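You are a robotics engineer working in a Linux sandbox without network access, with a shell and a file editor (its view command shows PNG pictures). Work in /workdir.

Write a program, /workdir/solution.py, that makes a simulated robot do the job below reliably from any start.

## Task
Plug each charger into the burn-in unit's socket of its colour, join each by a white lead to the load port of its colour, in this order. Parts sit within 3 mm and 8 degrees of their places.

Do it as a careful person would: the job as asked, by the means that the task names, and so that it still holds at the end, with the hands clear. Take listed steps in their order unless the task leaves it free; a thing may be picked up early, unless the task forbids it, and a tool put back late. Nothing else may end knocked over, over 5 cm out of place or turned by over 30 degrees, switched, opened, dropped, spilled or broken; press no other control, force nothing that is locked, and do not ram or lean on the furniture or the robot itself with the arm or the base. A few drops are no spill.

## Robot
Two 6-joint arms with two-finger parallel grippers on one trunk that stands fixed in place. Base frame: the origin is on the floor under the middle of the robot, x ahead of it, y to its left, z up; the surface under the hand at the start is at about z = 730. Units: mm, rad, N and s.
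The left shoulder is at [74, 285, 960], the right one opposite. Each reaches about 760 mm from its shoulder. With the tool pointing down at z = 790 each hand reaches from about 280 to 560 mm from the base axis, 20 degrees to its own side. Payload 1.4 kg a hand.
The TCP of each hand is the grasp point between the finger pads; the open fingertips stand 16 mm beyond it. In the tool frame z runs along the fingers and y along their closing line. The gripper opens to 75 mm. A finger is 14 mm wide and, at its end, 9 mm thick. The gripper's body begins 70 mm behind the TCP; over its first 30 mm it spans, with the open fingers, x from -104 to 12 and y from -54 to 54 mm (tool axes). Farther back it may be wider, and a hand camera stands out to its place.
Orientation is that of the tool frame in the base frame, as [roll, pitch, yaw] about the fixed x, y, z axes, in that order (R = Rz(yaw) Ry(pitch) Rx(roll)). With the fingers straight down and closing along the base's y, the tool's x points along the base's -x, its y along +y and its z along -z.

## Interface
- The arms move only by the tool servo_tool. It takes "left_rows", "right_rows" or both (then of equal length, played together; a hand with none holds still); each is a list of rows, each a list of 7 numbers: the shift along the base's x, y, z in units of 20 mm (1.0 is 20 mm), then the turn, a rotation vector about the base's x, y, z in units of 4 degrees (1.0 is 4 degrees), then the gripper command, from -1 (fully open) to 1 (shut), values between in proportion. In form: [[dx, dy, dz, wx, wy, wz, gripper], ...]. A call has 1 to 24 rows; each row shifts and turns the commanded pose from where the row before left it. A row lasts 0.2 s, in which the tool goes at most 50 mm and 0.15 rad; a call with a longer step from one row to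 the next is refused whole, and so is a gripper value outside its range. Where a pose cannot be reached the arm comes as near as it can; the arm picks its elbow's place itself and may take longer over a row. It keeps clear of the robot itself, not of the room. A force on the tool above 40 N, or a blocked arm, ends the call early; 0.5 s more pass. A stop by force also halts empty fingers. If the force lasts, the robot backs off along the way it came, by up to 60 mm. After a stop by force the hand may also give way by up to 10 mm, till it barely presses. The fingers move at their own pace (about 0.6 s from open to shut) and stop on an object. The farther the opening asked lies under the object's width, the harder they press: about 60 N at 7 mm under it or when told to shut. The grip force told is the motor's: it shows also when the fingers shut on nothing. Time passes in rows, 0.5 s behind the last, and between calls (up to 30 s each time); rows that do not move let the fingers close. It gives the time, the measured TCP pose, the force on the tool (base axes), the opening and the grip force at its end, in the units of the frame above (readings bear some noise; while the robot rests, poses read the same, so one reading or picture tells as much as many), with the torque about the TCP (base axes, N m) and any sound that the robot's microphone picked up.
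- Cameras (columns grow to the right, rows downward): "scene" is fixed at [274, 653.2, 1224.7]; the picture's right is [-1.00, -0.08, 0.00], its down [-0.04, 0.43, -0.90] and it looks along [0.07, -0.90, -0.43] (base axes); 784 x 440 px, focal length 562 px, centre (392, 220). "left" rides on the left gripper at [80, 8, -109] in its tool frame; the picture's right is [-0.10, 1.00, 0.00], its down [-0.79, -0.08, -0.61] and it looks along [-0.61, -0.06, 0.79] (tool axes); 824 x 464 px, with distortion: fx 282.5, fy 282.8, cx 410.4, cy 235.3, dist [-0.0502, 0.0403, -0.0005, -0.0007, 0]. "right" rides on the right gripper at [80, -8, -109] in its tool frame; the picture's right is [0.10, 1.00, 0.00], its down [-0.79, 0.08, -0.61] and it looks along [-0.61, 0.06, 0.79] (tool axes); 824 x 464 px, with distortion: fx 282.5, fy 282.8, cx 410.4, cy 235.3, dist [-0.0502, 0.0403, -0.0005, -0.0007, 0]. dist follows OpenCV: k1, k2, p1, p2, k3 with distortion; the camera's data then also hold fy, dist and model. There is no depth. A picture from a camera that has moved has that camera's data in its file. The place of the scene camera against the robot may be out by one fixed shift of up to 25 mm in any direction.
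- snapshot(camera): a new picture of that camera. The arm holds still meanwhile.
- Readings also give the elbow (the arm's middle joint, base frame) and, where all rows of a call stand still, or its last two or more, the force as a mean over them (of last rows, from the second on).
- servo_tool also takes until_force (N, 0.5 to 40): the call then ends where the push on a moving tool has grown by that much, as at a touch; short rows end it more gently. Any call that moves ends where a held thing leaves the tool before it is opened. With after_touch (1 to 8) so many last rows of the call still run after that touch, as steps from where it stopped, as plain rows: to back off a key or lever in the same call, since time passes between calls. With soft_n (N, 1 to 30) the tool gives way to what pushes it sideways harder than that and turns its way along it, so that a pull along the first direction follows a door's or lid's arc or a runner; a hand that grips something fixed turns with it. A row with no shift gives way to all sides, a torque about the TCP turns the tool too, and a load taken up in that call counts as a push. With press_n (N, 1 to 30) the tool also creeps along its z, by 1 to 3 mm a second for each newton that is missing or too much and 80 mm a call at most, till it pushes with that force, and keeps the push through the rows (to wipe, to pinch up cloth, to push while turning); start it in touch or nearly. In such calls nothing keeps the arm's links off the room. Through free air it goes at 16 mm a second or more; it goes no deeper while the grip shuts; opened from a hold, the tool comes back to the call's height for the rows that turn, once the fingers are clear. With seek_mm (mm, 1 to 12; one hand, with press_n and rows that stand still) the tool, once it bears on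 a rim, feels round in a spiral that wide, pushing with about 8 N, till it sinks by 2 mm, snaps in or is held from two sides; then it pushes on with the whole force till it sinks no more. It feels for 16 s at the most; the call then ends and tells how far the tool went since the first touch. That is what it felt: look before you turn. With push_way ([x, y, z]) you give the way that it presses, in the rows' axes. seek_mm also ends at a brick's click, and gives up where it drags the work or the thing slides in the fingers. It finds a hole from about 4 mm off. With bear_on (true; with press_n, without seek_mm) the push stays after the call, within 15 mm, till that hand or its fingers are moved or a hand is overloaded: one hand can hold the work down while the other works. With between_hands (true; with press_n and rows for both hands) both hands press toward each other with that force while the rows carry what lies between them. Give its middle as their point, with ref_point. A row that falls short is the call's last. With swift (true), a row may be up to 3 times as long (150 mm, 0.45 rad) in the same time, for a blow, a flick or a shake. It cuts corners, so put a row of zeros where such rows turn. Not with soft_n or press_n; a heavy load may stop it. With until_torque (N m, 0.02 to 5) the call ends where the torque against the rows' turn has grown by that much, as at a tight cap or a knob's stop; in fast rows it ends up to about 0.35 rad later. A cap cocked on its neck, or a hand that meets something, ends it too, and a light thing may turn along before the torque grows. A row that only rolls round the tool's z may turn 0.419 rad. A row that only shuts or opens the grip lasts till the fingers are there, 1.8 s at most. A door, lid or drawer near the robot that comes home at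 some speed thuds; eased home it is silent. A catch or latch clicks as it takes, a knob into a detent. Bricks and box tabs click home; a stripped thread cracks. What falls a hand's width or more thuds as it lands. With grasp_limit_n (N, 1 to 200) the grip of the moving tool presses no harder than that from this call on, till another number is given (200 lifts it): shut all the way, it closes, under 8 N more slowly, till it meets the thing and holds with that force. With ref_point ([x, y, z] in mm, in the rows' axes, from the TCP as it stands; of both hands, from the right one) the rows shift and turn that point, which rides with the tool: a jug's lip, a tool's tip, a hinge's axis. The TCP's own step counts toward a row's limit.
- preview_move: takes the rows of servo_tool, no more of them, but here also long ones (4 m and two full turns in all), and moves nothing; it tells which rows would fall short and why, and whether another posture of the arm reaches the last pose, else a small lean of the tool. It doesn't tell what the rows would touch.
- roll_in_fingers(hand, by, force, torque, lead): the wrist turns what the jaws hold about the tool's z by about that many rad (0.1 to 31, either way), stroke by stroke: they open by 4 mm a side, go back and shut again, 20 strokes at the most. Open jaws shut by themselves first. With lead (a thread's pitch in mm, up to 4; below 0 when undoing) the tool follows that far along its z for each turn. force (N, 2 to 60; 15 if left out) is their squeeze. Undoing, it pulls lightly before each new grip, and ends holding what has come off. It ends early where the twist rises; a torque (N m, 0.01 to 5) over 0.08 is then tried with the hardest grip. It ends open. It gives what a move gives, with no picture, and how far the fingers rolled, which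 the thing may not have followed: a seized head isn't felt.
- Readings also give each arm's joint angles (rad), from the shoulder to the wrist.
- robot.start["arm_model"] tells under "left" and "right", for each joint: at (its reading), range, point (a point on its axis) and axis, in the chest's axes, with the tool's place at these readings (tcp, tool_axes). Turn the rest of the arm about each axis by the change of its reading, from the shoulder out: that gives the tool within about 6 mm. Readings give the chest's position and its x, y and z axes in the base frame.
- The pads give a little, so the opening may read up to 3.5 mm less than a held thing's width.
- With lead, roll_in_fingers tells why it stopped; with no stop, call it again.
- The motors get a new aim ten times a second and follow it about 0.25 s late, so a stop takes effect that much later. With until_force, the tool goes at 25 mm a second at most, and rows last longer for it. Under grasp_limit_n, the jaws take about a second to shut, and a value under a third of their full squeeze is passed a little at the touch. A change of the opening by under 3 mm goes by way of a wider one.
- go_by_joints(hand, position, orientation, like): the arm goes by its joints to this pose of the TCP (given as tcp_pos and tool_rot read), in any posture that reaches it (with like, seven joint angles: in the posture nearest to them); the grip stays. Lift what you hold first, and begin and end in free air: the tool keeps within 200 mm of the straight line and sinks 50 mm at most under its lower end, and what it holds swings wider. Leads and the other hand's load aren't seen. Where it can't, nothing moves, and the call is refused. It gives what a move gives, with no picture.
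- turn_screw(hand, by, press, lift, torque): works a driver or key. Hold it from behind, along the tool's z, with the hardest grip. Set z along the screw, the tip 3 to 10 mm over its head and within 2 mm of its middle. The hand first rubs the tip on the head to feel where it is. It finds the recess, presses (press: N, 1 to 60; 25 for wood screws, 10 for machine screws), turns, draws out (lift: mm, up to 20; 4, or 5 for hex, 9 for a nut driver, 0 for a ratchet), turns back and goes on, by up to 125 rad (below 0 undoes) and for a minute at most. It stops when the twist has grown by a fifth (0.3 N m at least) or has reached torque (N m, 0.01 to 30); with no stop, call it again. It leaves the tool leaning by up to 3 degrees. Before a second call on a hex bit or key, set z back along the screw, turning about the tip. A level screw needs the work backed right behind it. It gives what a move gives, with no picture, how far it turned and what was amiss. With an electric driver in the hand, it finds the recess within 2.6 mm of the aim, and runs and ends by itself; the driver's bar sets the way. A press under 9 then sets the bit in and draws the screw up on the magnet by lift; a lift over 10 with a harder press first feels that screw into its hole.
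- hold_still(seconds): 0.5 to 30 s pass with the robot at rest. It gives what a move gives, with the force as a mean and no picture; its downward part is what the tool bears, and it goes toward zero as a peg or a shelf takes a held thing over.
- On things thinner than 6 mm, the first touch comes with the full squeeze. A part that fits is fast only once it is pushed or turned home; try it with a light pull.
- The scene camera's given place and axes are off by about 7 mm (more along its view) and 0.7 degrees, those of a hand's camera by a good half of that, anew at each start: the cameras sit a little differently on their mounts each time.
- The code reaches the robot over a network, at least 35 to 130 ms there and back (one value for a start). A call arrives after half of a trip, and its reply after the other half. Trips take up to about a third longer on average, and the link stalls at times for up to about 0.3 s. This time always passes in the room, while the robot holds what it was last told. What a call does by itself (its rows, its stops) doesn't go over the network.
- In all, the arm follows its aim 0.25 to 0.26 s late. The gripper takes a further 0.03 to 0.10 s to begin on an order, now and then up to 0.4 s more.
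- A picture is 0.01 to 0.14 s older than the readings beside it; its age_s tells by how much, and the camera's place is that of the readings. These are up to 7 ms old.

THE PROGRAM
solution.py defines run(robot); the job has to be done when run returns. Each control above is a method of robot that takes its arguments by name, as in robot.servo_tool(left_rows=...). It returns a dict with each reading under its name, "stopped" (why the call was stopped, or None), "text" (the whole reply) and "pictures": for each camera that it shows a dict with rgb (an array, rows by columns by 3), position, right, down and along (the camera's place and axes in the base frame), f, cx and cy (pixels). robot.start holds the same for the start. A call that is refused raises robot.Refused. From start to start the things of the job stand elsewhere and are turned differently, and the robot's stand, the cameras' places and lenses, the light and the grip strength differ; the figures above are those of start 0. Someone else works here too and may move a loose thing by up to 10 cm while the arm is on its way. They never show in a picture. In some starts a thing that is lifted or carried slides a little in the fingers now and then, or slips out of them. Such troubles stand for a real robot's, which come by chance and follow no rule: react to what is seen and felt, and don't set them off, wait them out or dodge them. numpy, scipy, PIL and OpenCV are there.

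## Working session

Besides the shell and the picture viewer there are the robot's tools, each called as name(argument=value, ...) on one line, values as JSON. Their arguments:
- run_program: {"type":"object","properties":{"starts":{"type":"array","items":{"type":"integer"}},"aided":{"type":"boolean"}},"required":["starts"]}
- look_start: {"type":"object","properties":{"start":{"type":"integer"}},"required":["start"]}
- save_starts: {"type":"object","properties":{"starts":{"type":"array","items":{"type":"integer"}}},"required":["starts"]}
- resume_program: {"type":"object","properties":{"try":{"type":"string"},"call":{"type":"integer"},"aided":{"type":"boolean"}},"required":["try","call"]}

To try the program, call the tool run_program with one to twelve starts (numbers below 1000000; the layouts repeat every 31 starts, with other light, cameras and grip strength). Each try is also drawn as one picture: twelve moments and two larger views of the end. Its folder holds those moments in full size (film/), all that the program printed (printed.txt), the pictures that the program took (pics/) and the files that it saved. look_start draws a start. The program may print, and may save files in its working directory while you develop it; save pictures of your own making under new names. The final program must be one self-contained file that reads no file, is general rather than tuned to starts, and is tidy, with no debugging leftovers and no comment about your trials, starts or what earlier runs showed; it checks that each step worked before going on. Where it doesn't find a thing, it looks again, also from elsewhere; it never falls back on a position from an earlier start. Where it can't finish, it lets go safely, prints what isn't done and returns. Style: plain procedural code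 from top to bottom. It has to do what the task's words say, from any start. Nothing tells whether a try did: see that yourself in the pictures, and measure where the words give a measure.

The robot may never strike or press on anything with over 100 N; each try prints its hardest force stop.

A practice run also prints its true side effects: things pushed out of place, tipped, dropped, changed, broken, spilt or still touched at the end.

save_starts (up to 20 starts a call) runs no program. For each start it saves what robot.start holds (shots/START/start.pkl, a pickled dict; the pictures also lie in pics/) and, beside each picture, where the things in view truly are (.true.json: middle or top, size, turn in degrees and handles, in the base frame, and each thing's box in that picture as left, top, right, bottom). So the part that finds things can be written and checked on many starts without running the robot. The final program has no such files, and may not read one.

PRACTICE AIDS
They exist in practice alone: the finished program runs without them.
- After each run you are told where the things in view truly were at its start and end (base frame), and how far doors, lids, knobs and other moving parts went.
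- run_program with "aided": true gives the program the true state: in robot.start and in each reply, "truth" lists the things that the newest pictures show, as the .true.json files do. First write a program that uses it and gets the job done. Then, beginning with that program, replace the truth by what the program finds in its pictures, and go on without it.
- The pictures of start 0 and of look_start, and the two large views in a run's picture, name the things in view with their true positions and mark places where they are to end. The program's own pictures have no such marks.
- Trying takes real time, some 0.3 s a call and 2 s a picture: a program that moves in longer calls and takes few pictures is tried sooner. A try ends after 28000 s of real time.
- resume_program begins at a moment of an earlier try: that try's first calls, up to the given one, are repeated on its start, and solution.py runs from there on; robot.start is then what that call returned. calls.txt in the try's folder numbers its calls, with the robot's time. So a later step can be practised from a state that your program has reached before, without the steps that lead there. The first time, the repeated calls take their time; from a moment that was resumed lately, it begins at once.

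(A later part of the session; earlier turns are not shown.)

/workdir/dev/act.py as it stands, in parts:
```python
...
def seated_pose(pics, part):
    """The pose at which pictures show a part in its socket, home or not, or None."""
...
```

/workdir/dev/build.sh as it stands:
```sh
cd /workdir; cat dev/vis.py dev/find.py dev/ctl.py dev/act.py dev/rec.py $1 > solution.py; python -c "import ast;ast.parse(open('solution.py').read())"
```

```bash
cd /workdir && cat dev/act.py
```

```text
# ---------------------------------------------------------------- picking up and laying down

FINGER_ROOM = 12.0


def grasp_of(kind, along, tilt, flip=0):
    """The tool's pose on a lying part, with the fingertips down on the table that far along it."""
    lean = np.radians(tilt)
    height = 16 * np.cos(lean) + 6.5 * np.sin(lean) - SIZES[kind][1] / 2
    return pose((along, 0, 0), (0, 0, flip)) @ tool_pose((-16 * np.sin(lean), 0, height), tilt)


GRASPS = {"charger": grasp_of("charger", -24, 40), "wide": grasp_of("wide", -12, 40), "narrow": grasp_of("narrow", -15.5, 45)}


def hand_points(opening):
    """Points on the fingers and round the camera, in the tool's frame."""
    t = np.linspace(0, 1, 30)[:, None]
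    lines = [np.add(tip, t * np.array(way)) + (0, opening / 2, 0) for tip, way in (
        ((-6.5, 0, 16), (-97, 0, -71)), ((-6.5, 3, 16), (-97, 22, -71)), ((6.5, 0, 16), (5, 0, -86)), ((6.5, 3, 16), (5, 22, -86)))]
    camera = [(80 + x, y, -109 + z) for x in (-14, 14) for y in (0, 12, 24) for z in (-14, 14)]
    half = np.vstack(lines + [camera])
    return np.vstack([half, half * (1, -1, 1)])


def overlap(table, thing, tool):
    """How many points of the hand, opened for a thing and at this pose, would be inside other things."""
    points = apply(tool, hand_points(SIZES[thing["kind"]][0] + FINGER_ROOM))
    heights = on_map(height_map(table, thing), points)
    return np.sum((heights > 0) & (points[:, 2] < heights + 2))


def hindrance(arm, table, thing, grasp):
    """How much speaks against a grasp: other things in its way, and that it has failed there before."""
    tool = thing["pose"] @ grasp
    return overlap(table, thing, tool) + 5 * sum(np.abs(six(inv(tool) @ other)).max() < 8 for other in arm["failed grasps"])


def holds(arm):
    return arm["grip"] == 1 and arm["opening"] > 2


def holds_squarely(arm, kind):
    return holds(arm) and abs(arm["opening"] + 1.3 - SIZES[kind][0]) < 1.8


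def see_lying(arm, thing, place, afresh):
    """The pose of a lying thing in a new picture, if it is found near a place; afresh allows it to be farther off."""
    pic, outline = look(arm), outline_of(thing, "off mat")
    expected = inv(pic["camera"]) @ place
    start = slide_onto(pic, outline, expected, 5 if afresh else 1.5)
    if afresh:
        start = fit(pic, outline, start, expected, (15, 15, 0.7 if pic["fixed"] else 8, 0.5, 0.5, 10))[0]
        if np.linalg.norm((inv(expected) @ start)[:3, 3]) > 7:
            expected = start
    T, share = fit(pic, outline, start, expected, (0.7, 3, 3, 0.5, 0.5, 4))
    if share < 0.5:  # A twisted cable may tip its plug.
        T, share = best_of(fit(pic, outline, start @ pose(turn=(roll, 0, 0)), expected, (2, 3, 3, 20, 10, 8)) for roll in (-20, 0, 20))
    seen = pic["camera"] @ T
    P_(arm["robot"].n, " pick", pic["note"], "q%.2f" % share, six(seen)[[0, 1, 2, 5]], "off", six(inv(seen) @ in_unit(arm) @ inv(arm["grasp"])), "F", arm["force"], truth_near(arm, place))  #D
    return pose(seen[:3, 3], (0, 0, heading_of(seen))) if share > 0.45 else None


def straddle(arm, thing, grasp):
    """Bring the open fingers down on either side of a lying thing; gives its pose in the hand, or None."""
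    width, height = SIZES[thing["kind"]]
    arm["grasp"] = grasp  #D
    set_opening(arm, width + FINGER_ROOM, wait=False)
    go(arm, raised(thing["pose"] @ grasp, 110), raised(thing["pose"] @ grasp, 65))
    place = see_lying(arm, thing, thing["pose"], True)
    for attempt in range(5):
        if place is None or not go(arm, raised(place @ grasp, height + 5), step=12):
            return None
        place = see_lying(arm, thing, place, False)
        if place is None or np.linalg.norm((inv(place) @ in_unit(arm) @ inv(grasp))[:2, 3]) > 3.5 + attempt:
            continue
        touch_down(arm, place @ grasp)
        seen = see_lying(arm, thing, place, False)
        x, y, z, _, pitch, _ = six(grasp @ inv(in_unit(arm)) @ (place if seen is None else seen))
        if -2.5 < x < 4 and abs(y) < 5 and z > -5:
            P_("  straddled", np.array([x, y, z, pitch]))  #D
            return inv(grasp) @ pose((x, 0, min(z, 0)), (0, pitch, 0))
        if z < -5 and abs(y) < 3:  # A finger stands on something beside it.
            set_opening(arm, width + FINGER_ROOM / 2, wait=False)
    return None


def pick(arm, thing, grasp):
    """Take a lying thing and lift it; gives it with its pose in the hand, or None with the hand empty."""
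    park(arm["other"])
    held = straddle(arm, thing, grasp)
    if held is not None:
        set_opening(arm, 0)
        go(arm, raised(in_unit(arm), 30), step=10)
        P_("  gripped", arm["opening"])  #D
    if holds(arm):
        return dict(thing, held=held)
    arm["failed grasps"].append(thing["pose"] @ grasp)
    return None


def carry(arm, goal):
    """Bring the tool to a pose over the things on the table."""
    here = in_unit(arm)
    go(arm, raised(here, max(0, 64 - here[2, 3])), raised(goal, max(0, 64 - goal[2, 3])), goal, step=20)


def let_go(arm):
    set_opening(arm, arm["opening"] + FINGER_ROOM + 1)
    here = in_unit(arm)
    back = -20 * unit_length(here[:3, 1] @ pose(turn=(0, 0, 90))[:3, :3])
    go(arm, pose(back * (1, 1, 0) + (0, 0, 35)) @ here, step=10)


def lay_down(arm, goal):
    """Set down what the hand holds, with the tool at about this pose, and let go."""
    carry(arm, raised(goal, 40))
    look(arm)
    if holds(arm):
        go(arm, raised(goal, 15), step=12)
        touch_down(arm, goal)
        let_go(arm)


def other_grasps(kind):
    """Ways to take a thing that is only to be moved: more upright, from its far end, or a plug by its sleeve."""
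    return [grasp_of(kind, along, tilt, flip) for along in ((-20,) if kind == "charger" else (-13, -33))
            for tilt, flip in ((20, 0), (0, 0), (40, 0), (20, 180), (0, 180))]


def set_aside(arms, table, thing, places):
    """Move a lying thing to one of some free places, turned toward the unit; False if no hand can."""
    kind, heading = thing["kind"], heading_of(thing["pose"])
    ways = [(arms[name], grasp) for grasp in other_grasps(kind) for name in ("right", "left")]
    for arm, grasp in sorted(ways, key=lambda way: hindrance(way[0], table, thing, way[1])):
        taken = thing["pose"] @ grasp
        goals = [lying(kind, *spot, heading * rest) @ grasp for rest in (0, 0.5) for _, spot in places]
        goals = [goal for goal in goals if overlap(table, thing, goal) <= 2]
        for goal in goals if goals and in_reach(arm, raised(taken, 110), taken) else []:
            if in_reach(arm, raised(taken, 110), taken, raised(taken, 45), raised(goal, 45), goal):
                P_("SET ASIDE", arm["name"], kind, thing.get("colour"), six(thing["pose"])[[0, 1, 5]], six(goal @ inv(grasp))[[0, 1, 5]], six(grasp)[[0, 3, 4]], hindrance(arm, table, thing, grasp))  #D
                if pick(arm, thing, grasp):
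                    lay_down(arm, goal)
                return True
    return False

# ---------------------------------------------------------------- plugging in

def tip_of(part):
    return part["held"] @ pose((TIPS[part["kind"]], 0, 0))


def see_in_hand(arm, part, seat):
    """Dip the part before its seat, with the mat behind it, and measure how it sits in the fingers; False if it won't do."""
    carry(arm, pose((-90, seat[1, 3], PORT_HEIGHT + 8), (0, 20, 0)) @ inv(tip_of(part)))
    pic = look(arm)
    outline, expected = outline_of(part, "off mat"), inv(arm["mount"]) @ part["held"]
    T, share = fit(pic, outline, expected, expected, (0.7, 0.5, 0.7, 0.3, 0.7, 0.3), (3, 2, 1.5))
    if share < 0.8 and holds(arm):
        starts = [expected @ pose((x, 0, z), (0, pitch, 0)) for x in (-6, 0, 6) for z in range(-6, 3, 2) for pitch in (-8, 0, 8)]
        slid = best_of(fit(pic, outline, start, expected, (3, 0.5, 4, 0.3, 6, 0.3)) for start in starts)
        P_("  search %.2f %.2f" % (share, slid[1]), six(inv(expected) @ slid[0]))  #D
        if slid[1] > share + 0.15:
            T, share = slid
    P_(arm["robot"].n, " in hand q%.2f" % share, pic["note"], six(GRASPS[part["kind"]] @ part["held"])[[0, 2, 4]], "->", six(GRASPS[part["kind"]] @ arm["mount"] @ T), arm["opening"], truth_near(arm, pic["camera"] @ T), six(pic["camera"] @ T)[[2, 4]])  #D
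    part["held"] = arm["mount"] @ T
    hand = apply(seat @ inv(part["held"]), hand_points(arm["opening"]))
    face = np.where(hand[:, 2] < PORT_HEIGHT + 12, seat[0, 3], np.where(hand[:, 2] < UNIT_TOP + 3, 0, np.inf))
    fits = np.all(hand[:, 0] < face - 1.5) and hand[:, 2].min() > 9
    return pic["fixed"] and share > 0.4 and fits and holds_squarely(arm, part["kind"])


def tip_offset(arm, part, seat):
    """Where a new picture shows the part's tip: its depth in the socket and how far aside and above."""
    pic = look(arm)
    e = six(inv(seat) @ in_unit(arm) @ tip_of(part))
    P_(arm["robot"].n, "  tip", pic["note"], e, "F", arm["force"], truth_near(arm, seat), arm["heard"])  #D
    return e[:3]


def press(arm, part, goal, steps):
    """Command the tool through steps: each a shift from a goal, in the unit's axes, and a force to push ahead with."""
    ahead, tip = arm["heading"][0], tip_of(part)[:3, 3]
    follow(arm, [pose(arm["heading"].T @ (x, y, z)) @ goal @ wound_up(arm, force * ahead, tip) for x, y, z, force in steps])


def corrected(arm, goal, error):
    return pose(-arm["heading"].T @ error) @ goal


def find_mouth(arm, part, seat, wanted):
    """Peck at a socket, correcting the aim by sight, till the tip lands as wanted or enters; gives the aim and the depth."""
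    side = 7 * np.sign(arm["angles"][0])  # The same run-up each time takes up the joints' play and friction alike.
    run_up = [(x, y, 0, 0) for x, y in ((-7, 0), (-11, 0), (-13, side), (-13, side), (-12, 0.4 * side), (-11, 0), (-8, 0), (-6, 0))]
    touch = [(x, 0, z, force) for x, z, force in (
        (-4, 0, 0), (-2, 0, 0), (0, 0, 0), (1, 0, 0), (1, 0, 1), (1, 0, 2), (1, 1, 3), (1, -1, 4), (1, 0, 4), (1, 0, 6), (1, 0, 8))]
    arm["aim"], goal = arm["read"], in_base(arm, seat @ inv(tip_of(part)))
    press(arm, part, goal, [(-22, 0, 0, 0)] + 2 * run_up[1:] + [(-5, 0, 0, 0)] * 2)
    goal = corrected(arm, goal, tip_offset(arm, part, seat) - (-5, *wanted))
    face, arm["heard"] = 1.7, ""
    for peck in range(4):
        press(arm, part, goal, run_up + touch)
        depth, *miss = tip_offset(arm, part, seat) - (0, *wanted)
        if not -6 < depth < face + 1.8 or np.abs(miss).max() < 1.1 or peck == 3 or not holds(arm):
            return goal, depth
        face, goal = min(face, depth), corrected(arm, goal, 0.8 * np.r_[0, miss])


def push_home(arm, part, seat, goal, depth):
    """Push on, harder at each step, till the part snaps in or goes no deeper, then ease off; gives the depth."""
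    force, stalls = 8, 0
    for _ in range(10):
        ahead, force = min(depth + 2, TIPS[part["kind"]]), min(force + 4, 20)
        press(arm, part, goal, [(depth, 0, 0, force - 2), (ahead, 0, 1, force - 1), (ahead, 0, -1, force), (ahead, 0, 0, force)])
        before, depth = depth, tip_offset(arm, part, seat)[0]
        stalls += force == 20 and depth - before < 0.4
        if "snap" in arm["heard"] or stalls > 2 * (depth > 4) or not holds(arm):
            break
        if depth - before > 2:
            force -= 4
    press(arm, part, goal, [(depth, 0, 1.5 * (1 - share), force * share) for share in (0.75, 0.5, 0.25, 0, 0)])
    return depth


def insert(arm, part, seat):
    """Bring a held part into its socket, aiming a little elsewhere each time that fails; True if it is in far enough to stay."""
    for wanted in ((0, 0), (0, -1.3), (0, 1.3), (-0.8, -2.4), (0.8, 2.4)):
        if not (holds(arm) and see_in_hand(arm, part, seat)):
            return False
        goal, depth = find_mouth(arm, part, seat, wanted)
        blocked = depth <= -6 or not holds(arm)
        if not blocked:
            depth = push_home(arm, part, seat, goal, depth)
        if "snap" in arm["heard"] or depth > 4 + TIPS[part["kind"]] / 4:
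            return True
        go(arm, pose((-max(12 + depth, 8), 0, 0)) @ in_unit(arm), step=4)
        if blocked:
            break
    return False


def seated_pose(pics, part):
    """The pose at which pictures show a part in its socket, home or not, or None."""
    outline, fits = outline_of(part), []
    for pic in pics:
        for out in (0, -TIPS[part["kind"]] / 3):
            expected = inv(pic["camera"]) @ part["pose"] @ pose((out, 0, 0))
            T, share = fit(pic, outline, expected, expected, (2, 1, 0.5, 1, 2, 2), (5, 4, 3, 2, 1.5))
            fits.append((pic["camera"] @ T, (share + out / 50) * (np.linalg.norm((inv(expected) @ T)[:3, 3]) < 4)))
    seen, share = best_of(fits)
    P_("  seated?", part["kind"], pics[0]["note"], "q%.2f" % share, six(inv(part["pose"]) @ seen))  #D
    return seen if share > 0.45 else None


def is_home(seen, part):
    return seen is not None and seen[0, 3] > part["pose"][0, 3] - 2.5


def check_socket(arm, part):
    """Let go of a part in its socket and look at it, from farther back if need be; gives its pose, or None."""
    let_go(arm)
    for _ in range(3):
        seen = seated_pose([look(arm)], part)
        if seen is not None:
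            return seen
        go(arm, pose((-15, 0, 20)) @ in_unit(arm))
    return None


def push_again(arm, part, seen):
    """Take a fresh hold of a part that stands in its socket and push it home; False if nothing was there to hold."""
    kind, seat = part["kind"], part["pose"]
    out = min(seen[0, 3] - seat[0, 3], 0)
    place = seat @ pose((out, 0, 0))
    goal = place @ pose((-1, 0, 0)) @ GRASPS[kind]
    P_("  PUSH AGAIN", out)  #D
    park(arm["other"])
    set_opening(arm, SIZES[kind][0] + FINGER_ROOM, wait=False)
    carry(arm, pose((-15, 0, 45)) @ goal)
    for height in (20, 0, 0):
        look(arm)
        go(arm, raised(goal, height), step=8)
    look(arm)
    set_opening(arm, 0)
    if not holds_squarely(arm, kind):
        return False
    held, arm["heard"] = dict(part, held=inv(in_unit(arm)) @ place), ""
    push_home(arm, held, seat, corrected(arm, arm["aim"], (TIPS[kind] + out, 0, 0)), TIPS[kind] + out)
    return True


def places_for(arms, table, thing, y, keep_clear):
    """Free places from which a thing can well be taken to the socket at y."""
    least_x = TRUNK_FRONT + 180 - in_base(arms["right"], np.eye(4))[0, 3]
    return free_places(table, thing, (-50 if thing["kind"] == "charger" else -120, y), least_x, keep_clear)


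def arms_for(arms, seat):
    """The arms that can push well at a seat, the nearer first."""
    across = in_base(arms["right"], seat)[1, 3]
    return [arm for arm in sorted(arms.values(), key=lambda arm: -across * arm["side"]) if across * arm["side"] > -50]


def fetch(arms, table, thing, seat, keep_clear, attempt):
    """Bring a lying thing into a socket; gives the arm that holds it there, or None. One that lies awkwardly is only moved."""
    kind, grasp = thing["kind"], GRASPS[thing["kind"]]
    places, taken = places_for(arms, table, thing, seat[1, 3], keep_clear), thing["pose"] @ grasp
    arm = next((arm for arm in arms_for(arms, seat) if in_reach(arm, raised(taken, 110), taken)), None)
    P_("PLUG IN", kind, thing.get("colour"), six(thing["pose"])[[0, 1, 5]], "to", int(seat[1, 3]), arm and arm["name"], "overlap", arm and hindrance(arm, table, thing, grasp), "attempt", attempt)  #D
    if arm is None or hindrance(arm, table, thing, grasp) > 2 + attempt:
        if set_aside(arms, table, thing, places) or arm is None:
            return None
    part = pick(arm, thing, grasp)
    if part and insert(arm, part, seat):
        return arm
    if holds(arm):
        lay_down(arm, lying(kind, *places[0][1], 0) @ grasp if places else taken)
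    return None


def plug_in(arms, table, part, thing, keep_clear, attempt):
    """One go at seating a part, which stands loose in its socket or lies as this thing; notes it as plugged once it is home."""
    arm, snapped = arms_for(arms, part["pose"])[0], False
    seen = seated_pose(table["pics"], part)
    if seen is None:
        arm = thing and fetch(arms, table, thing, part["pose"], keep_clear, attempt)
        if arm is None:
            return
        snapped = "snap" in arm["heard"]
        seen = check_socket(arm, part)
    if seen is not None and not (snapped and is_home(seen, part)):
        pushed = push_again(arm, part, seen)
        seen = check_socket(arm, part)
        if seen is None and pushed:
            seen = part["pose"]
    if is_home(seen, part):
        arm["plugged"][part["colour"], part["kind"]] = dict(part, pose=seen)

# ---------------------------------------------------------------- the job

def blocks(charger, y):
    """Whether a lying charger is in the way of another that goes into the socket at y."""
    corners = apply(charger["pose"], [(x, side, 0) for x in (0, -CHARGER_LENGTH) for side in (-17, 17)])
    return corners[:, 0].max() > -95 and corners[:, 1].min() < y + 28 and corners[:, 1].max() > y - 28


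def look_over(arms, bays, plugged, thorough):
    loose = [colour for colour in bays if (colour, "charger") not in plugged]
    return read_table(survey(arms, thorough), loose, list(plugged.values()))


def plug_chargers(arms, bays, plugged):
    """Plug in the chargers, first moving any that lie before another's socket."""
    attempts = dict.fromkeys(bays, 0)
    for _ in range(40):
        waiting = {colour: y for colour, y in bays.items() if (colour, "charger") not in plugged}
        if all(attempts[colour] > 7 for colour in waiting):
            return
        table = look_over(arms, bays, plugged, any(attempts[colour] > 1 for colour in waiting))
        chargers = {thing["colour"]: thing for thing in table["lying"] if thing["kind"] == "charger"}
        blockers = {colour: [other for other in chargers if colour in chargers and other != colour and blocks(chargers[other], y)]
                    for colour, y in waiting.items()}
        clear_of = {colour: [y for other, y in waiting.items() if other != colour] for colour in waiting}
        ready = [colour for colour in waiting if not blockers[colour] and attempts[colour] <= 7]
        if ready:
            colour = min(ready, key=lambda colour: attempts[colour] - 2.5 * (colour not in chargers))  # A missing one is sought first.
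            part = {"kind": "charger", "colour": colour, "pose": pose((-0.8, waiting[colour], PORT_HEIGHT))}
            plug_in(arms, table, part, chargers.get(colour), clear_of[colour], attempts[colour])
            attempts[colour] += 1
            continue
        places = {colour: places_for(arms, table, chargers[colour], waiting[colour], clear_of[colour])
                  for others in blockers.values() for colour in others}
        for colour in sorted((colour for colour in places if places[colour]), key=lambda colour: places[colour][0][0]):
            if set_aside(arms, table, chargers[colour], places[colour]):
                break


def lying_plugs(table, kind):
    """The lying plugs of a kind, from right to left."""
    return sorted((thing for thing in table["lying"] if thing["kind"] == kind), key=lambda thing: thing["pose"][1, 3])


def other_end(table, seated, kind):
    """The lying plug of a kind that the cable from a seated one runs to, or None."""
    ends, costs = lying_plugs(table, kind), []
    for plug in [seated] + lying_plugs(table, seated["kind"]):
        tracks = [cable_tracks(pic, plug["pose"]) for pic in table["pics"]]
        costs.append([min(20, *[lead_cost(track, end["pose"]) for track in tracks]) for end in ends])
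    P_("  costs", np.array(costs).round(1).tolist())  #D
    pairs = dict(zip(*linear_sum_assignment(costs)))
    traced = [costs[start][end] < 20 for start, end in pairs.items()]
    return ends[pairs[0]] if 0 in pairs and (traced[0] or len(ends) == len(costs) and all(traced[1:])) else None


def join_bay(arms, bays, plugged, colour):
    """Run a lead from a plugged-in charger to its load port."""
    seats = {"wide": plugged[colour, "charger"]["pose"] @ pose((-CHARGER_LENGTH, 0, 0)),
             "narrow": pose((-0.8, bays[colour] + LOAD_OFFSET, PORT_HEIGHT))}
    attempts = dict.fromkeys(seats, 0)
    while True:
        kinds = [kind for kind in seats if (colour, kind) not in plugged]
        tried = sum(attempts[kind] for kind in kinds)
        if not kinds or tried > 9:
            return
        table = look_over(arms, bays, plugged, tried > 1)
        if len(kinds) == 2:  # The end that leads the way to the bay goes first, so that the cable doesn't cross itself.
            from_left = all(plug["pose"][1, 3] > bays[colour] - 12 for plug in lying_plugs(table, "narrow"))
            kind = kinds[(from_left + tried // 4) % 2]
            plug = next(iter(lying_plugs(table, kind)), None)
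        else:
            kind = kinds[0]
            plug = other_end(table, plugged[colour, "wide" if kind == "narrow" else "narrow"], kind)
        plug_in(arms, table, {"kind": kind, "colour": colour, "pose": seats[kind]}, plug, [], attempts[kind])
        attempts[kind] += 1


def do_job(arms, plugged):
    for arm in arms.values():
        park(arm["other"])
        pic = get_bearings(arm)
        if pic is None:
            print("The burn-in unit was not found.")
            return
    bays = dict(zip(bay_colours(pic), BAYS))
    P_(bays)  #D
    for _ in range(3):
        plug_chargers(arms, bays, plugged)
        save_state("s1", arms["left"]["robot"], arms=arms, bays=bays, plugged=plugged)  #D
        for colour in reversed(bays):
            if (colour, "charger") in plugged:
                join_bay(arms, bays, plugged, colour)
        pics = survey(arms, True)
        for (colour, kind), part in reversed(list(plugged.items())):
            covered = kind == "charger" and (colour, "wide") in plugged
            if not covered and not is_home(seated_pose(pics, part), part):
                del plugged[colour, kind]
        if len(plugged) == 3 * len(bays):
            return
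        P_("MISSING", [(c, k) for c in bays for k in SIZES if (c, k) not in plugged])  #D


def run(robot):
    plugged = {}
    arms = {name: new_arm(robot, name, plugged) for name in ("left", "right")}
    arms["left"]["other"], arms["right"]["other"] = arms["right"], arms["left"]
    try:
        do_job(arms, plugged)
    except Exception as error:
        P_(traceback.format_exc())  #D
        LIMIT[0] += 40  #D
        print("The work was broken off:", error)
    for arm in sorted(arms.values(), key=holds, reverse=True):
        if holds(arm):
            x, _, z = in_unit(arm)[:3, 3]
            lay_down(arm, pose((min(0, -110 - x), 0, 15 - z)) @ in_unit(arm))
        park(arm)
    for colour in HUES:
        if (colour, "charger") not in plugged:
            print(f"Not done: the {colour} charger is not plugged in.")
        if (colour, "wide") not in plugged or (colour, "narrow") not in plugged:
            print(f"Not done: the {colour} charger is not joined to its load port.")
    if len(plugged) == 3 * len(HUES):
        print("All five chargers are plugged in and joined to their load ports.")
```

```bash
cd /workdir && python - <<'E'
s=open('dev/act.py').read()
s=s.replace('''def seated_pose(pics, part):''','''def seated_pose(pics, part, least_share=0.45):''')
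s=s.replace('''    return seen if share > 0.45 else None


def is_home''','''    return seen if share > least_share else None


def is_home''')
s=s.replace('''    seen = seated_pose(table["pics"], part)
''','''    seen = seated_pose(table["pics"], part, 0.6 if thing else 0.45)
''')
s=s.replace("part[\"pose\"][0, 3] - 2.5","part[\"pose\"][0, 3] - 2.0")
open('dev/act.py','w').write(s)
E
grep -n "seated?" runs/015_start*/out.txt | head -80; bash dev/build.sh; cat dev/ev.py
```

```text
runs/015_start0/out.txt:29:  seated? charger U0.92 6.5 q0.81 [-0.2  0.   0.2 -0.1  1.   0.1]
runs/015_start0/out.txt:53:  seated? charger U0.84 6.8 q0.84 [-0.7  0.2  0.2 -0.3  0.4 -0.8]
runs/015_start0/out.txt:69:  seated? charger U0.77 4.8 q0.86 [-0.2  0.1  0.2 -0.3  0.4  0.3]
runs/015_start0/out.txt:105:  seated? charger U0.74 8.2 q0.89 [-1.2 -0.1  0.1 -0.4 -0.1  0. ]
runs/015_start0/out.txt:122:  seated? charger U0.65 9.4 q0.92 [-0.3 -0.1  0.2  0.3  0.5  0.5]
runs/015_start0/out.txt:162:  seated? wide U0.65 3.8 q0.81 [ 0.2 -0.4  0.   0.1  1.3  0.4]
runs/015_start0/out.txt:299:  seated? wide U0.70 6.0 q0.97 [-1.2  0.4 -0.  -0.   1.3 -0.2]
runs/015_start0/out.txt:315:  seated? narrow U0.65 6.2 q0.81 [ 0.4  0.2  0.1 -0.   0.7 -0.8]
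runs/015_start0/out.txt:329:  seated? wide U0.65 4.7 q0.92 [ 0.9  0.8  0.2 -0.2  1.9 -0.7]
runs/015_start0/out.txt:345:  seated? narrow U0.60 5.2 q0.80 [ 0.2  0.2  0.1 -0.1 -0.1 -0.3]
runs/015_start0/out.txt:359:  seated? wide U0.62 5.4 q0.97 [ 0.4  0.2  0.2  0.2  0.7 -0.4]
runs/015_start0/out.txt:376:  seated? narrow U0.60 6.7 q0.65 [ 0.2  0.5  0.1  0.  -0.4 -0.2]
runs/015_start0/out.txt:484:  seated? charger U0.56 14.8 q0.41 [-0.5 -0.1 -0.1 -0.   0.4  0.2]
runs/015_start0/out.txt:485:  seated? charger U0.56 14.8 q0.36 [ 0.1  0.2 -0.   0.1  0.6  0.2]
runs/015_start0/out.txt:486:  seated? charger U0.64 1.3 q0.00 [ 0.  0.  0.  0. -0.  0.]
runs/015_start0/out.txt:487:  seated? charger U0.72 2.9 q0.30 [ 0.9  0.2  0.1  0.   1.2 -0.5]
runs/015_start0/out.txt:488:  seated? charger U0.71 3.1 q0.37 [-0.1  0.1 -0.  -0.   1.2 -0.2]
runs/015_start0/out.txt:489:  seated? charger U0.64 6.2 q0.36 [-0.3  0.1  0.   0.   0.6 -0.3]
runs/015_start0/out.txt:490:  seated? charger U0.56 14.8 q0.43 [-0.4  0.1 -0.1 -0.1 -0.7 -0.2]
runs/015_start0/out.txt:491:  seated? charger U0.56 14.8 q0.42 [-0.  -0.1 -0.   0.1  0.6 -0.2]
runs/015_start0/out.txt:492:  seated? charger U0.56 14.8 q0.00 [ 0.  0.  0. -0.  0.  0.]
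runs/015_start0/out.txt:493:  seated? charger U0.64 1.3 q0.92 [ 0.4 -0.1  0.   0.1  0.2  0.1]
runs/015_start0/out.txt:494:  seated? wide U0.56 14.8 q0.71 [-1.4  0.6 -0.4  0.1 -0.6  0. ]
runs/015_start0/out.txt:495:  seated? wide U0.56 14.8 q0.76 [ 0.1 -0.3  0.1  0.  -0.3  0.2]
runs/015_start0/out.txt:496:  seated? narrow U0.56 14.8 q0.80 [-0.4 -0.3  0.1 -0.   0.9  0.6]
runs/015_start0/out.txt:497:  seated? wide U0.56 14.8 q0.79 [-0.3 -0.5  0.1 -0.   0.4  0.8]
runs/015_start0/out.txt:498:  seated? narrow U0.56 14.8 q0.83 [ 0.  -0.2  0.1 -0.   0.3  0.5]
runs/015_start0/out.txt:499:  seated? wide U0.56 14.8 q0.71 [-0.3 -0.3 -0.   0.   0.1  0.5]
runs/015_start0/out.txt:500:  seated? narrow U0.56 14.8 q0.79 [-0.4 -0.3  0.   0.   0.5  0.5]
runs/015_start1/out.txt:31:  seated? charger U0.93 7.7 q0.90 [-0.4 -0.   0.3  0.1  1.   0. ]
runs/015_start1/out.txt:47:  seated? charger U0.83 5.7 q0.86 [-0.3  0.2  0.2 -0.5  0.  -1. ]
runs/015_start1/out.txt:63:  seated? charger U0.79 5.2 q0.89 [-0.7  0.2  0.3 -0.2  0.3  0.1]
runs/015_start1/out.txt:91:  seated? charger U0.77 7.3 q0.89 [-0.5  0.1  0.3  0.   0.8 -0.4]
runs/015_start1/out.txt:109:  seated? charger U0.70 7.8 q0.88 [-0.9  0.2  0.2  0.1  0.2 -1. ]
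runs/015_start1/out.txt:134:  seated? wide U0.70 3.9 q0.93 [ 0.7 -0.6  0.1 -0.   0.7  0.5]
runs/015_start1/out.txt:185:  seated? narrow U0.63 6.0 q0.75 [ 0.1 -0.1 -0.   0.1  0.  -0.3]
runs/015_start1/out.txt:200:  seated? wide U0.69 4.3 q0.89 [ 0.1  0.3  0.  -0.   1.4 -0.4]
runs/015_start1/out.txt:235:  seated? narrow U0.63 3.8 q0.86 [ 0.4 -0.   0.1  0.1 -0.8 -0.3]
runs/015_start1/out.txt:259:  seated? wide U0.66 4.5 q0.96 [ 0.3  0.1  0.1 -0.2  2.3 -0.8]
runs/015_start1/out.txt:285:  seated? narrow U0.61 4.7 q0.77 [ 0.3  0.3  0.1 -0.  -0.1 -0.2]
runs/015_start1/out.txt:300:  seated? wide U0.65 4.7 q0.99 [ 0.6 -0.3  0.1 -0.2  1.5 -0.5]
runs/015_start1/out.txt:330:  seated? narrow U0.62 6.6 q0.82 [ 0.4  0.5  0.1 -0.1 -0.   0.2]
runs/015_start1/out.txt:349:  seated? wide U0.61 9.3 q0.95 [-1.  -0.4 -0.3  0.2 -0.4  0.3]
runs/015_start1/out.txt:430:  seated? charger U0.58 5.1 q0.44 [-0.3  0.  -0.   0.1  0.4  0. ]
runs/015_start1/out.txt:431:  seated? charger U0.58 5.1 q0.46 [-0.7  0.  -0.1 -0.   0.3  0.6]
runs/015_start1/out.txt:432:  seated? charger U0.58 5.1 q0.68 [-0.  -0.3  0.1  0.1  0.6 -0. ]
runs/015_start1/out.txt:433:  seated? charger U0.58 5.1 q0.00 [ 0.  0.  0.  0. -0.  0.]
runs/015_start1/out.txt:434:  seated? charger U0.58 2.4 q0.42 [-0.8 -0.1 -0.1  0.  -0.2 -0. ]
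runs/015_start1/out.txt:435:  seated? charger U0.58 5.1 q0.41 [-0.1 -0.3  0.   0.   1.  -0. ]
runs/015_start1/out.txt:436:  seated? wide U0.58 5.1 q0.48 [ 1.2 -0.3  0.2  0.1  0.4  0.2]
runs/015_start1/out.txt:437:  seated? narrow U0.58 5.1 q0.00 [ 0.  0.  0. -0.  0.  0.]
runs/015_start1/out.txt:438:  seated? narrow U0.58 2.4 q0.79 [-0.7 -0.6  0.1  0.1  1.3  0.5]
runs/015_start1/out.txt:439:  seated? wide U0.58 5.1 q0.73 [ 0.  -0.  -0.   0.3 -0.3  0. ]
runs/015_start1/out.txt:440:  seated? narrow U0.58 5.1 q0.80 [-0.  -0.3  0.1  0.2  0.7  0.2]
runs/015_start1/out.txt:441:  seated? wide U0.58 5.1 q0.77 [ 0.  -0.3  0.   0.  -0.2  0.1]
runs/015_start1/out.txt:442:  seated? narrow U0.58 5.1 q0.81 [-0.4 -0.5  0.1  0.1  1.1  0.6]
runs/015_start1/out.txt:443:  seated? wide U0.58 5.1 q0.78 [-2.1 -0.6 -0.1 -0.1 -0.3  1.2]
runs/015_start1/out.txt:444:  seated? narrow U0.58 5.1 q0.84 [-0.2 -0.4  0.  -0.   0.1  0.5]
runs/015_start1/out.txt:445:  seated? wide U0.58 5.1 q0.20 [-0.4  0.  -0.  -0.  -0.1 -0. ]
runs/015_start1/out.txt:446:  seated? wide U0.58 2.4 q0.72 [-0.4 -0.7 -0.1  0.  -0.4  0.4]
runs/015_start1/out.txt:497:  seated? charger U0.60 5.8 q0.41 [-0.2 -0.1 -0.   0.2  0.4  0. ]
runs/015_start1/out.txt:498:  seated? charger U0.60 5.8 q0.49 [-0.6 -0.2 -0.1  0.   0.2  0.4]
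runs/015_start1/out.txt:499:  seated? charger U0.60 5.8 q0.69 [-0.1 -0.2  0.1  0.1  0.7  0.3]
runs/015_start1/out.txt:500:  seated? charger U0.60 5.8 q0.00 [ 0.  0.  0. -0.  0. -0.]
runs/015_start1/out.txt:501:  seated? charger U0.60 1.5 q0.38 [-0.8 -0.2 -0.1  0.  -0.2  0.3]
runs/015_start1/out.txt:502:  seated? charger U0.63 2.6 q0.46 [-0.6 -0.1 -0.1 -0.  -0.8  0.5]
runs/015_start1/out.txt:503:  seated? charger U0.60 5.8 q0.42 [ 0.1  0.  -0.1  0.   1.1  0.1]
runs/015_start1/out.txt:504:  seated? wide U0.60 5.8 q0.13 [ 1.1  0.2  0.   0.  -0.  -0. ]
runs/015_start1/out.txt:505:  seated? wide U0.60 1.5 q0.78 [-0.3 -0.2  0.  -0.1 -0.4 -0.1]
runs/015_start1/out.txt:506:  seated? narrow U0.60 5.8 q0.00 [ 0.  0.  0. -0.  0. -0.]
runs/015_start1/out.txt:507:  seated? narrow U0.60 1.5 q0.84 [-0.5 -0.6  0.2  0.1  1.2  0.6]
runs/015_start1/out.txt:508:  seated? wide U0.60 5.8 q0.79 [ 0.   0.  -0.   0.3 -0.3 -0. ]
runs/015_start1/out.txt:509:  seated? narrow U0.60 5.8 q0.82 [-0.1 -0.2  0.   0.2  0.9  0.2]
runs/015_start1/out.txt:510:  seated? wide U0.60 5.8 q0.75 [-0.1 -0.2  0.  -0.  -0.2  0.2]
runs/015_start1/out.txt:511:  seated? narrow U0.60 5.8 q0.82 [-0.3 -0.4  0.1  0.1  1.   0.6]
runs/015_start1/out.txt:512:  seated? wide U0.60 5.8 q0.80 [-2.  -0.4 -0.1 -0.1 -0.3  1.2]
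runs/015_start1/out.txt:513:  seated? narrow U0.60 5.8 q0.86 [-0.1 -0.3  0.   0.   0.2  0.6]
runs/015_start1/out.txt:514:  seated? wide U0.60 5.8 q0.00 [-0.  0.  0.  0.  0. -0.]
runs/015_start1/out.txt:515:  seated? wide U0.60 1.5 q0.69 [-0.3 -0.6 -0.1  0.  -0.3  0.6]
runs/015_start2/out.txt:28:  seated? charger U0.90 8.2 q0.92 [-0.1  0.   0.2 -0.1  1.  -0. ]
import sys,re
def summarize(run,lo=0,hi=99999):
    cur=None; out=[]; n=0
    for l in open('/workdir/runs/%s/out.txt'%run):
        l=l.rstrip(); m=re.match(r'(\d+) ',l)
        if m: n=int(m.group(1))
        if not lo<=n<=hi: continue
        if l.startswith(('PLUG IN','SET ASIDE')):
            l=re.sub(r'\s+',' ',l); l=re.sub(r'\.\d+','',l).replace('overlap','ov').replace('attempt','at').replace('None ','').replace('PLUG IN','P').replace('SET ASIDE','  S')
            out.append('%d %s :'%(n,l))
        elif not out: continue
        elif ' pick U' in l:
            u=float(re.search(r'U([\d.]+)',l).group(1)); q=float(re.search(r' q([\d.]+)',l).group(1)); out[-1]+='u' if u<0.46 else ('x' if q<0.46 else '.')
        elif 'gripped' in l: out[-1]+=' G%s'%l.split()[1]
        elif 'in hand' in l:
            v=re.search(r'-> \[(.*?)\]',l).group(1).split(); out[-1]+=' H%s(%s,%s,%s)'%(re.search(r' q([\d.]+)',l).group(1)[1:],v[0],v[2],v[4])
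        elif '  tip U' in l:
            v=re.search(r'\[(.*?)\]',l).group(1).split(); out[-1]+=' %d'%round(float(v[0]))+('s' if 'snap' in l and float(v[0])>-1 else '')+('u' if float(re.search(r'U([\d.]+)',l).group(1))<0.46 else '')
        elif 'passed its limit' in l: out[-1]+=' !%sN@%d'%(re.search(r'limit at (\d+)',l).group(1),n)
        elif 'STOP' in l and 'changed by as much' not in l: out[-1]+=' STOP@%d'%n
        elif 'seated?' in l and len(out[-1])<200: out[-1]+=' S'+re.search(r' q([\d.]+)',l).group(1)[1:]
        elif l.startswith(('MISSING','END','Trace','STATE')): out.append(l)
    return out
if __name__=='__main__':
    for r in sys.argv[1:]:
        a=r.split(':'); print('==',r); print('\n'.join(summarize(a[0],*map(int,a[1:]))))
```

```bash
cd /workdir && python - <<'E'
s=open('dev/act.py').read()
s=s.replace('''def is_home(seen, part):
    return seen is not None and seen[0, 3] > part["pose"][0, 3] - 2.0''','''def is_home(seen, part, slack=2.0):
    return seen is not None and seen[0, 3] > part["pose"][0, 3] - slack''')
s=s.replace("not is_home(seated_pose(pics, part), part):","not is_home(seated_pose(pics, part), part, 3.0):")
open('dev/act.py','w').write(s)
E
grep -n "is_home" dev/act.py; bash dev/build.sh; python -m pyflakes solution.py 2>/dev/null | head
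```

```text
256:def is_home(seen, part, slack=2.0):
332:    if seen is not None and not (snapped and is_home(seen, part)):
337:    if is_home(seen, part):
436:            if not covered and not is_home(seated_pose(pics, part), part, 3.0):
```

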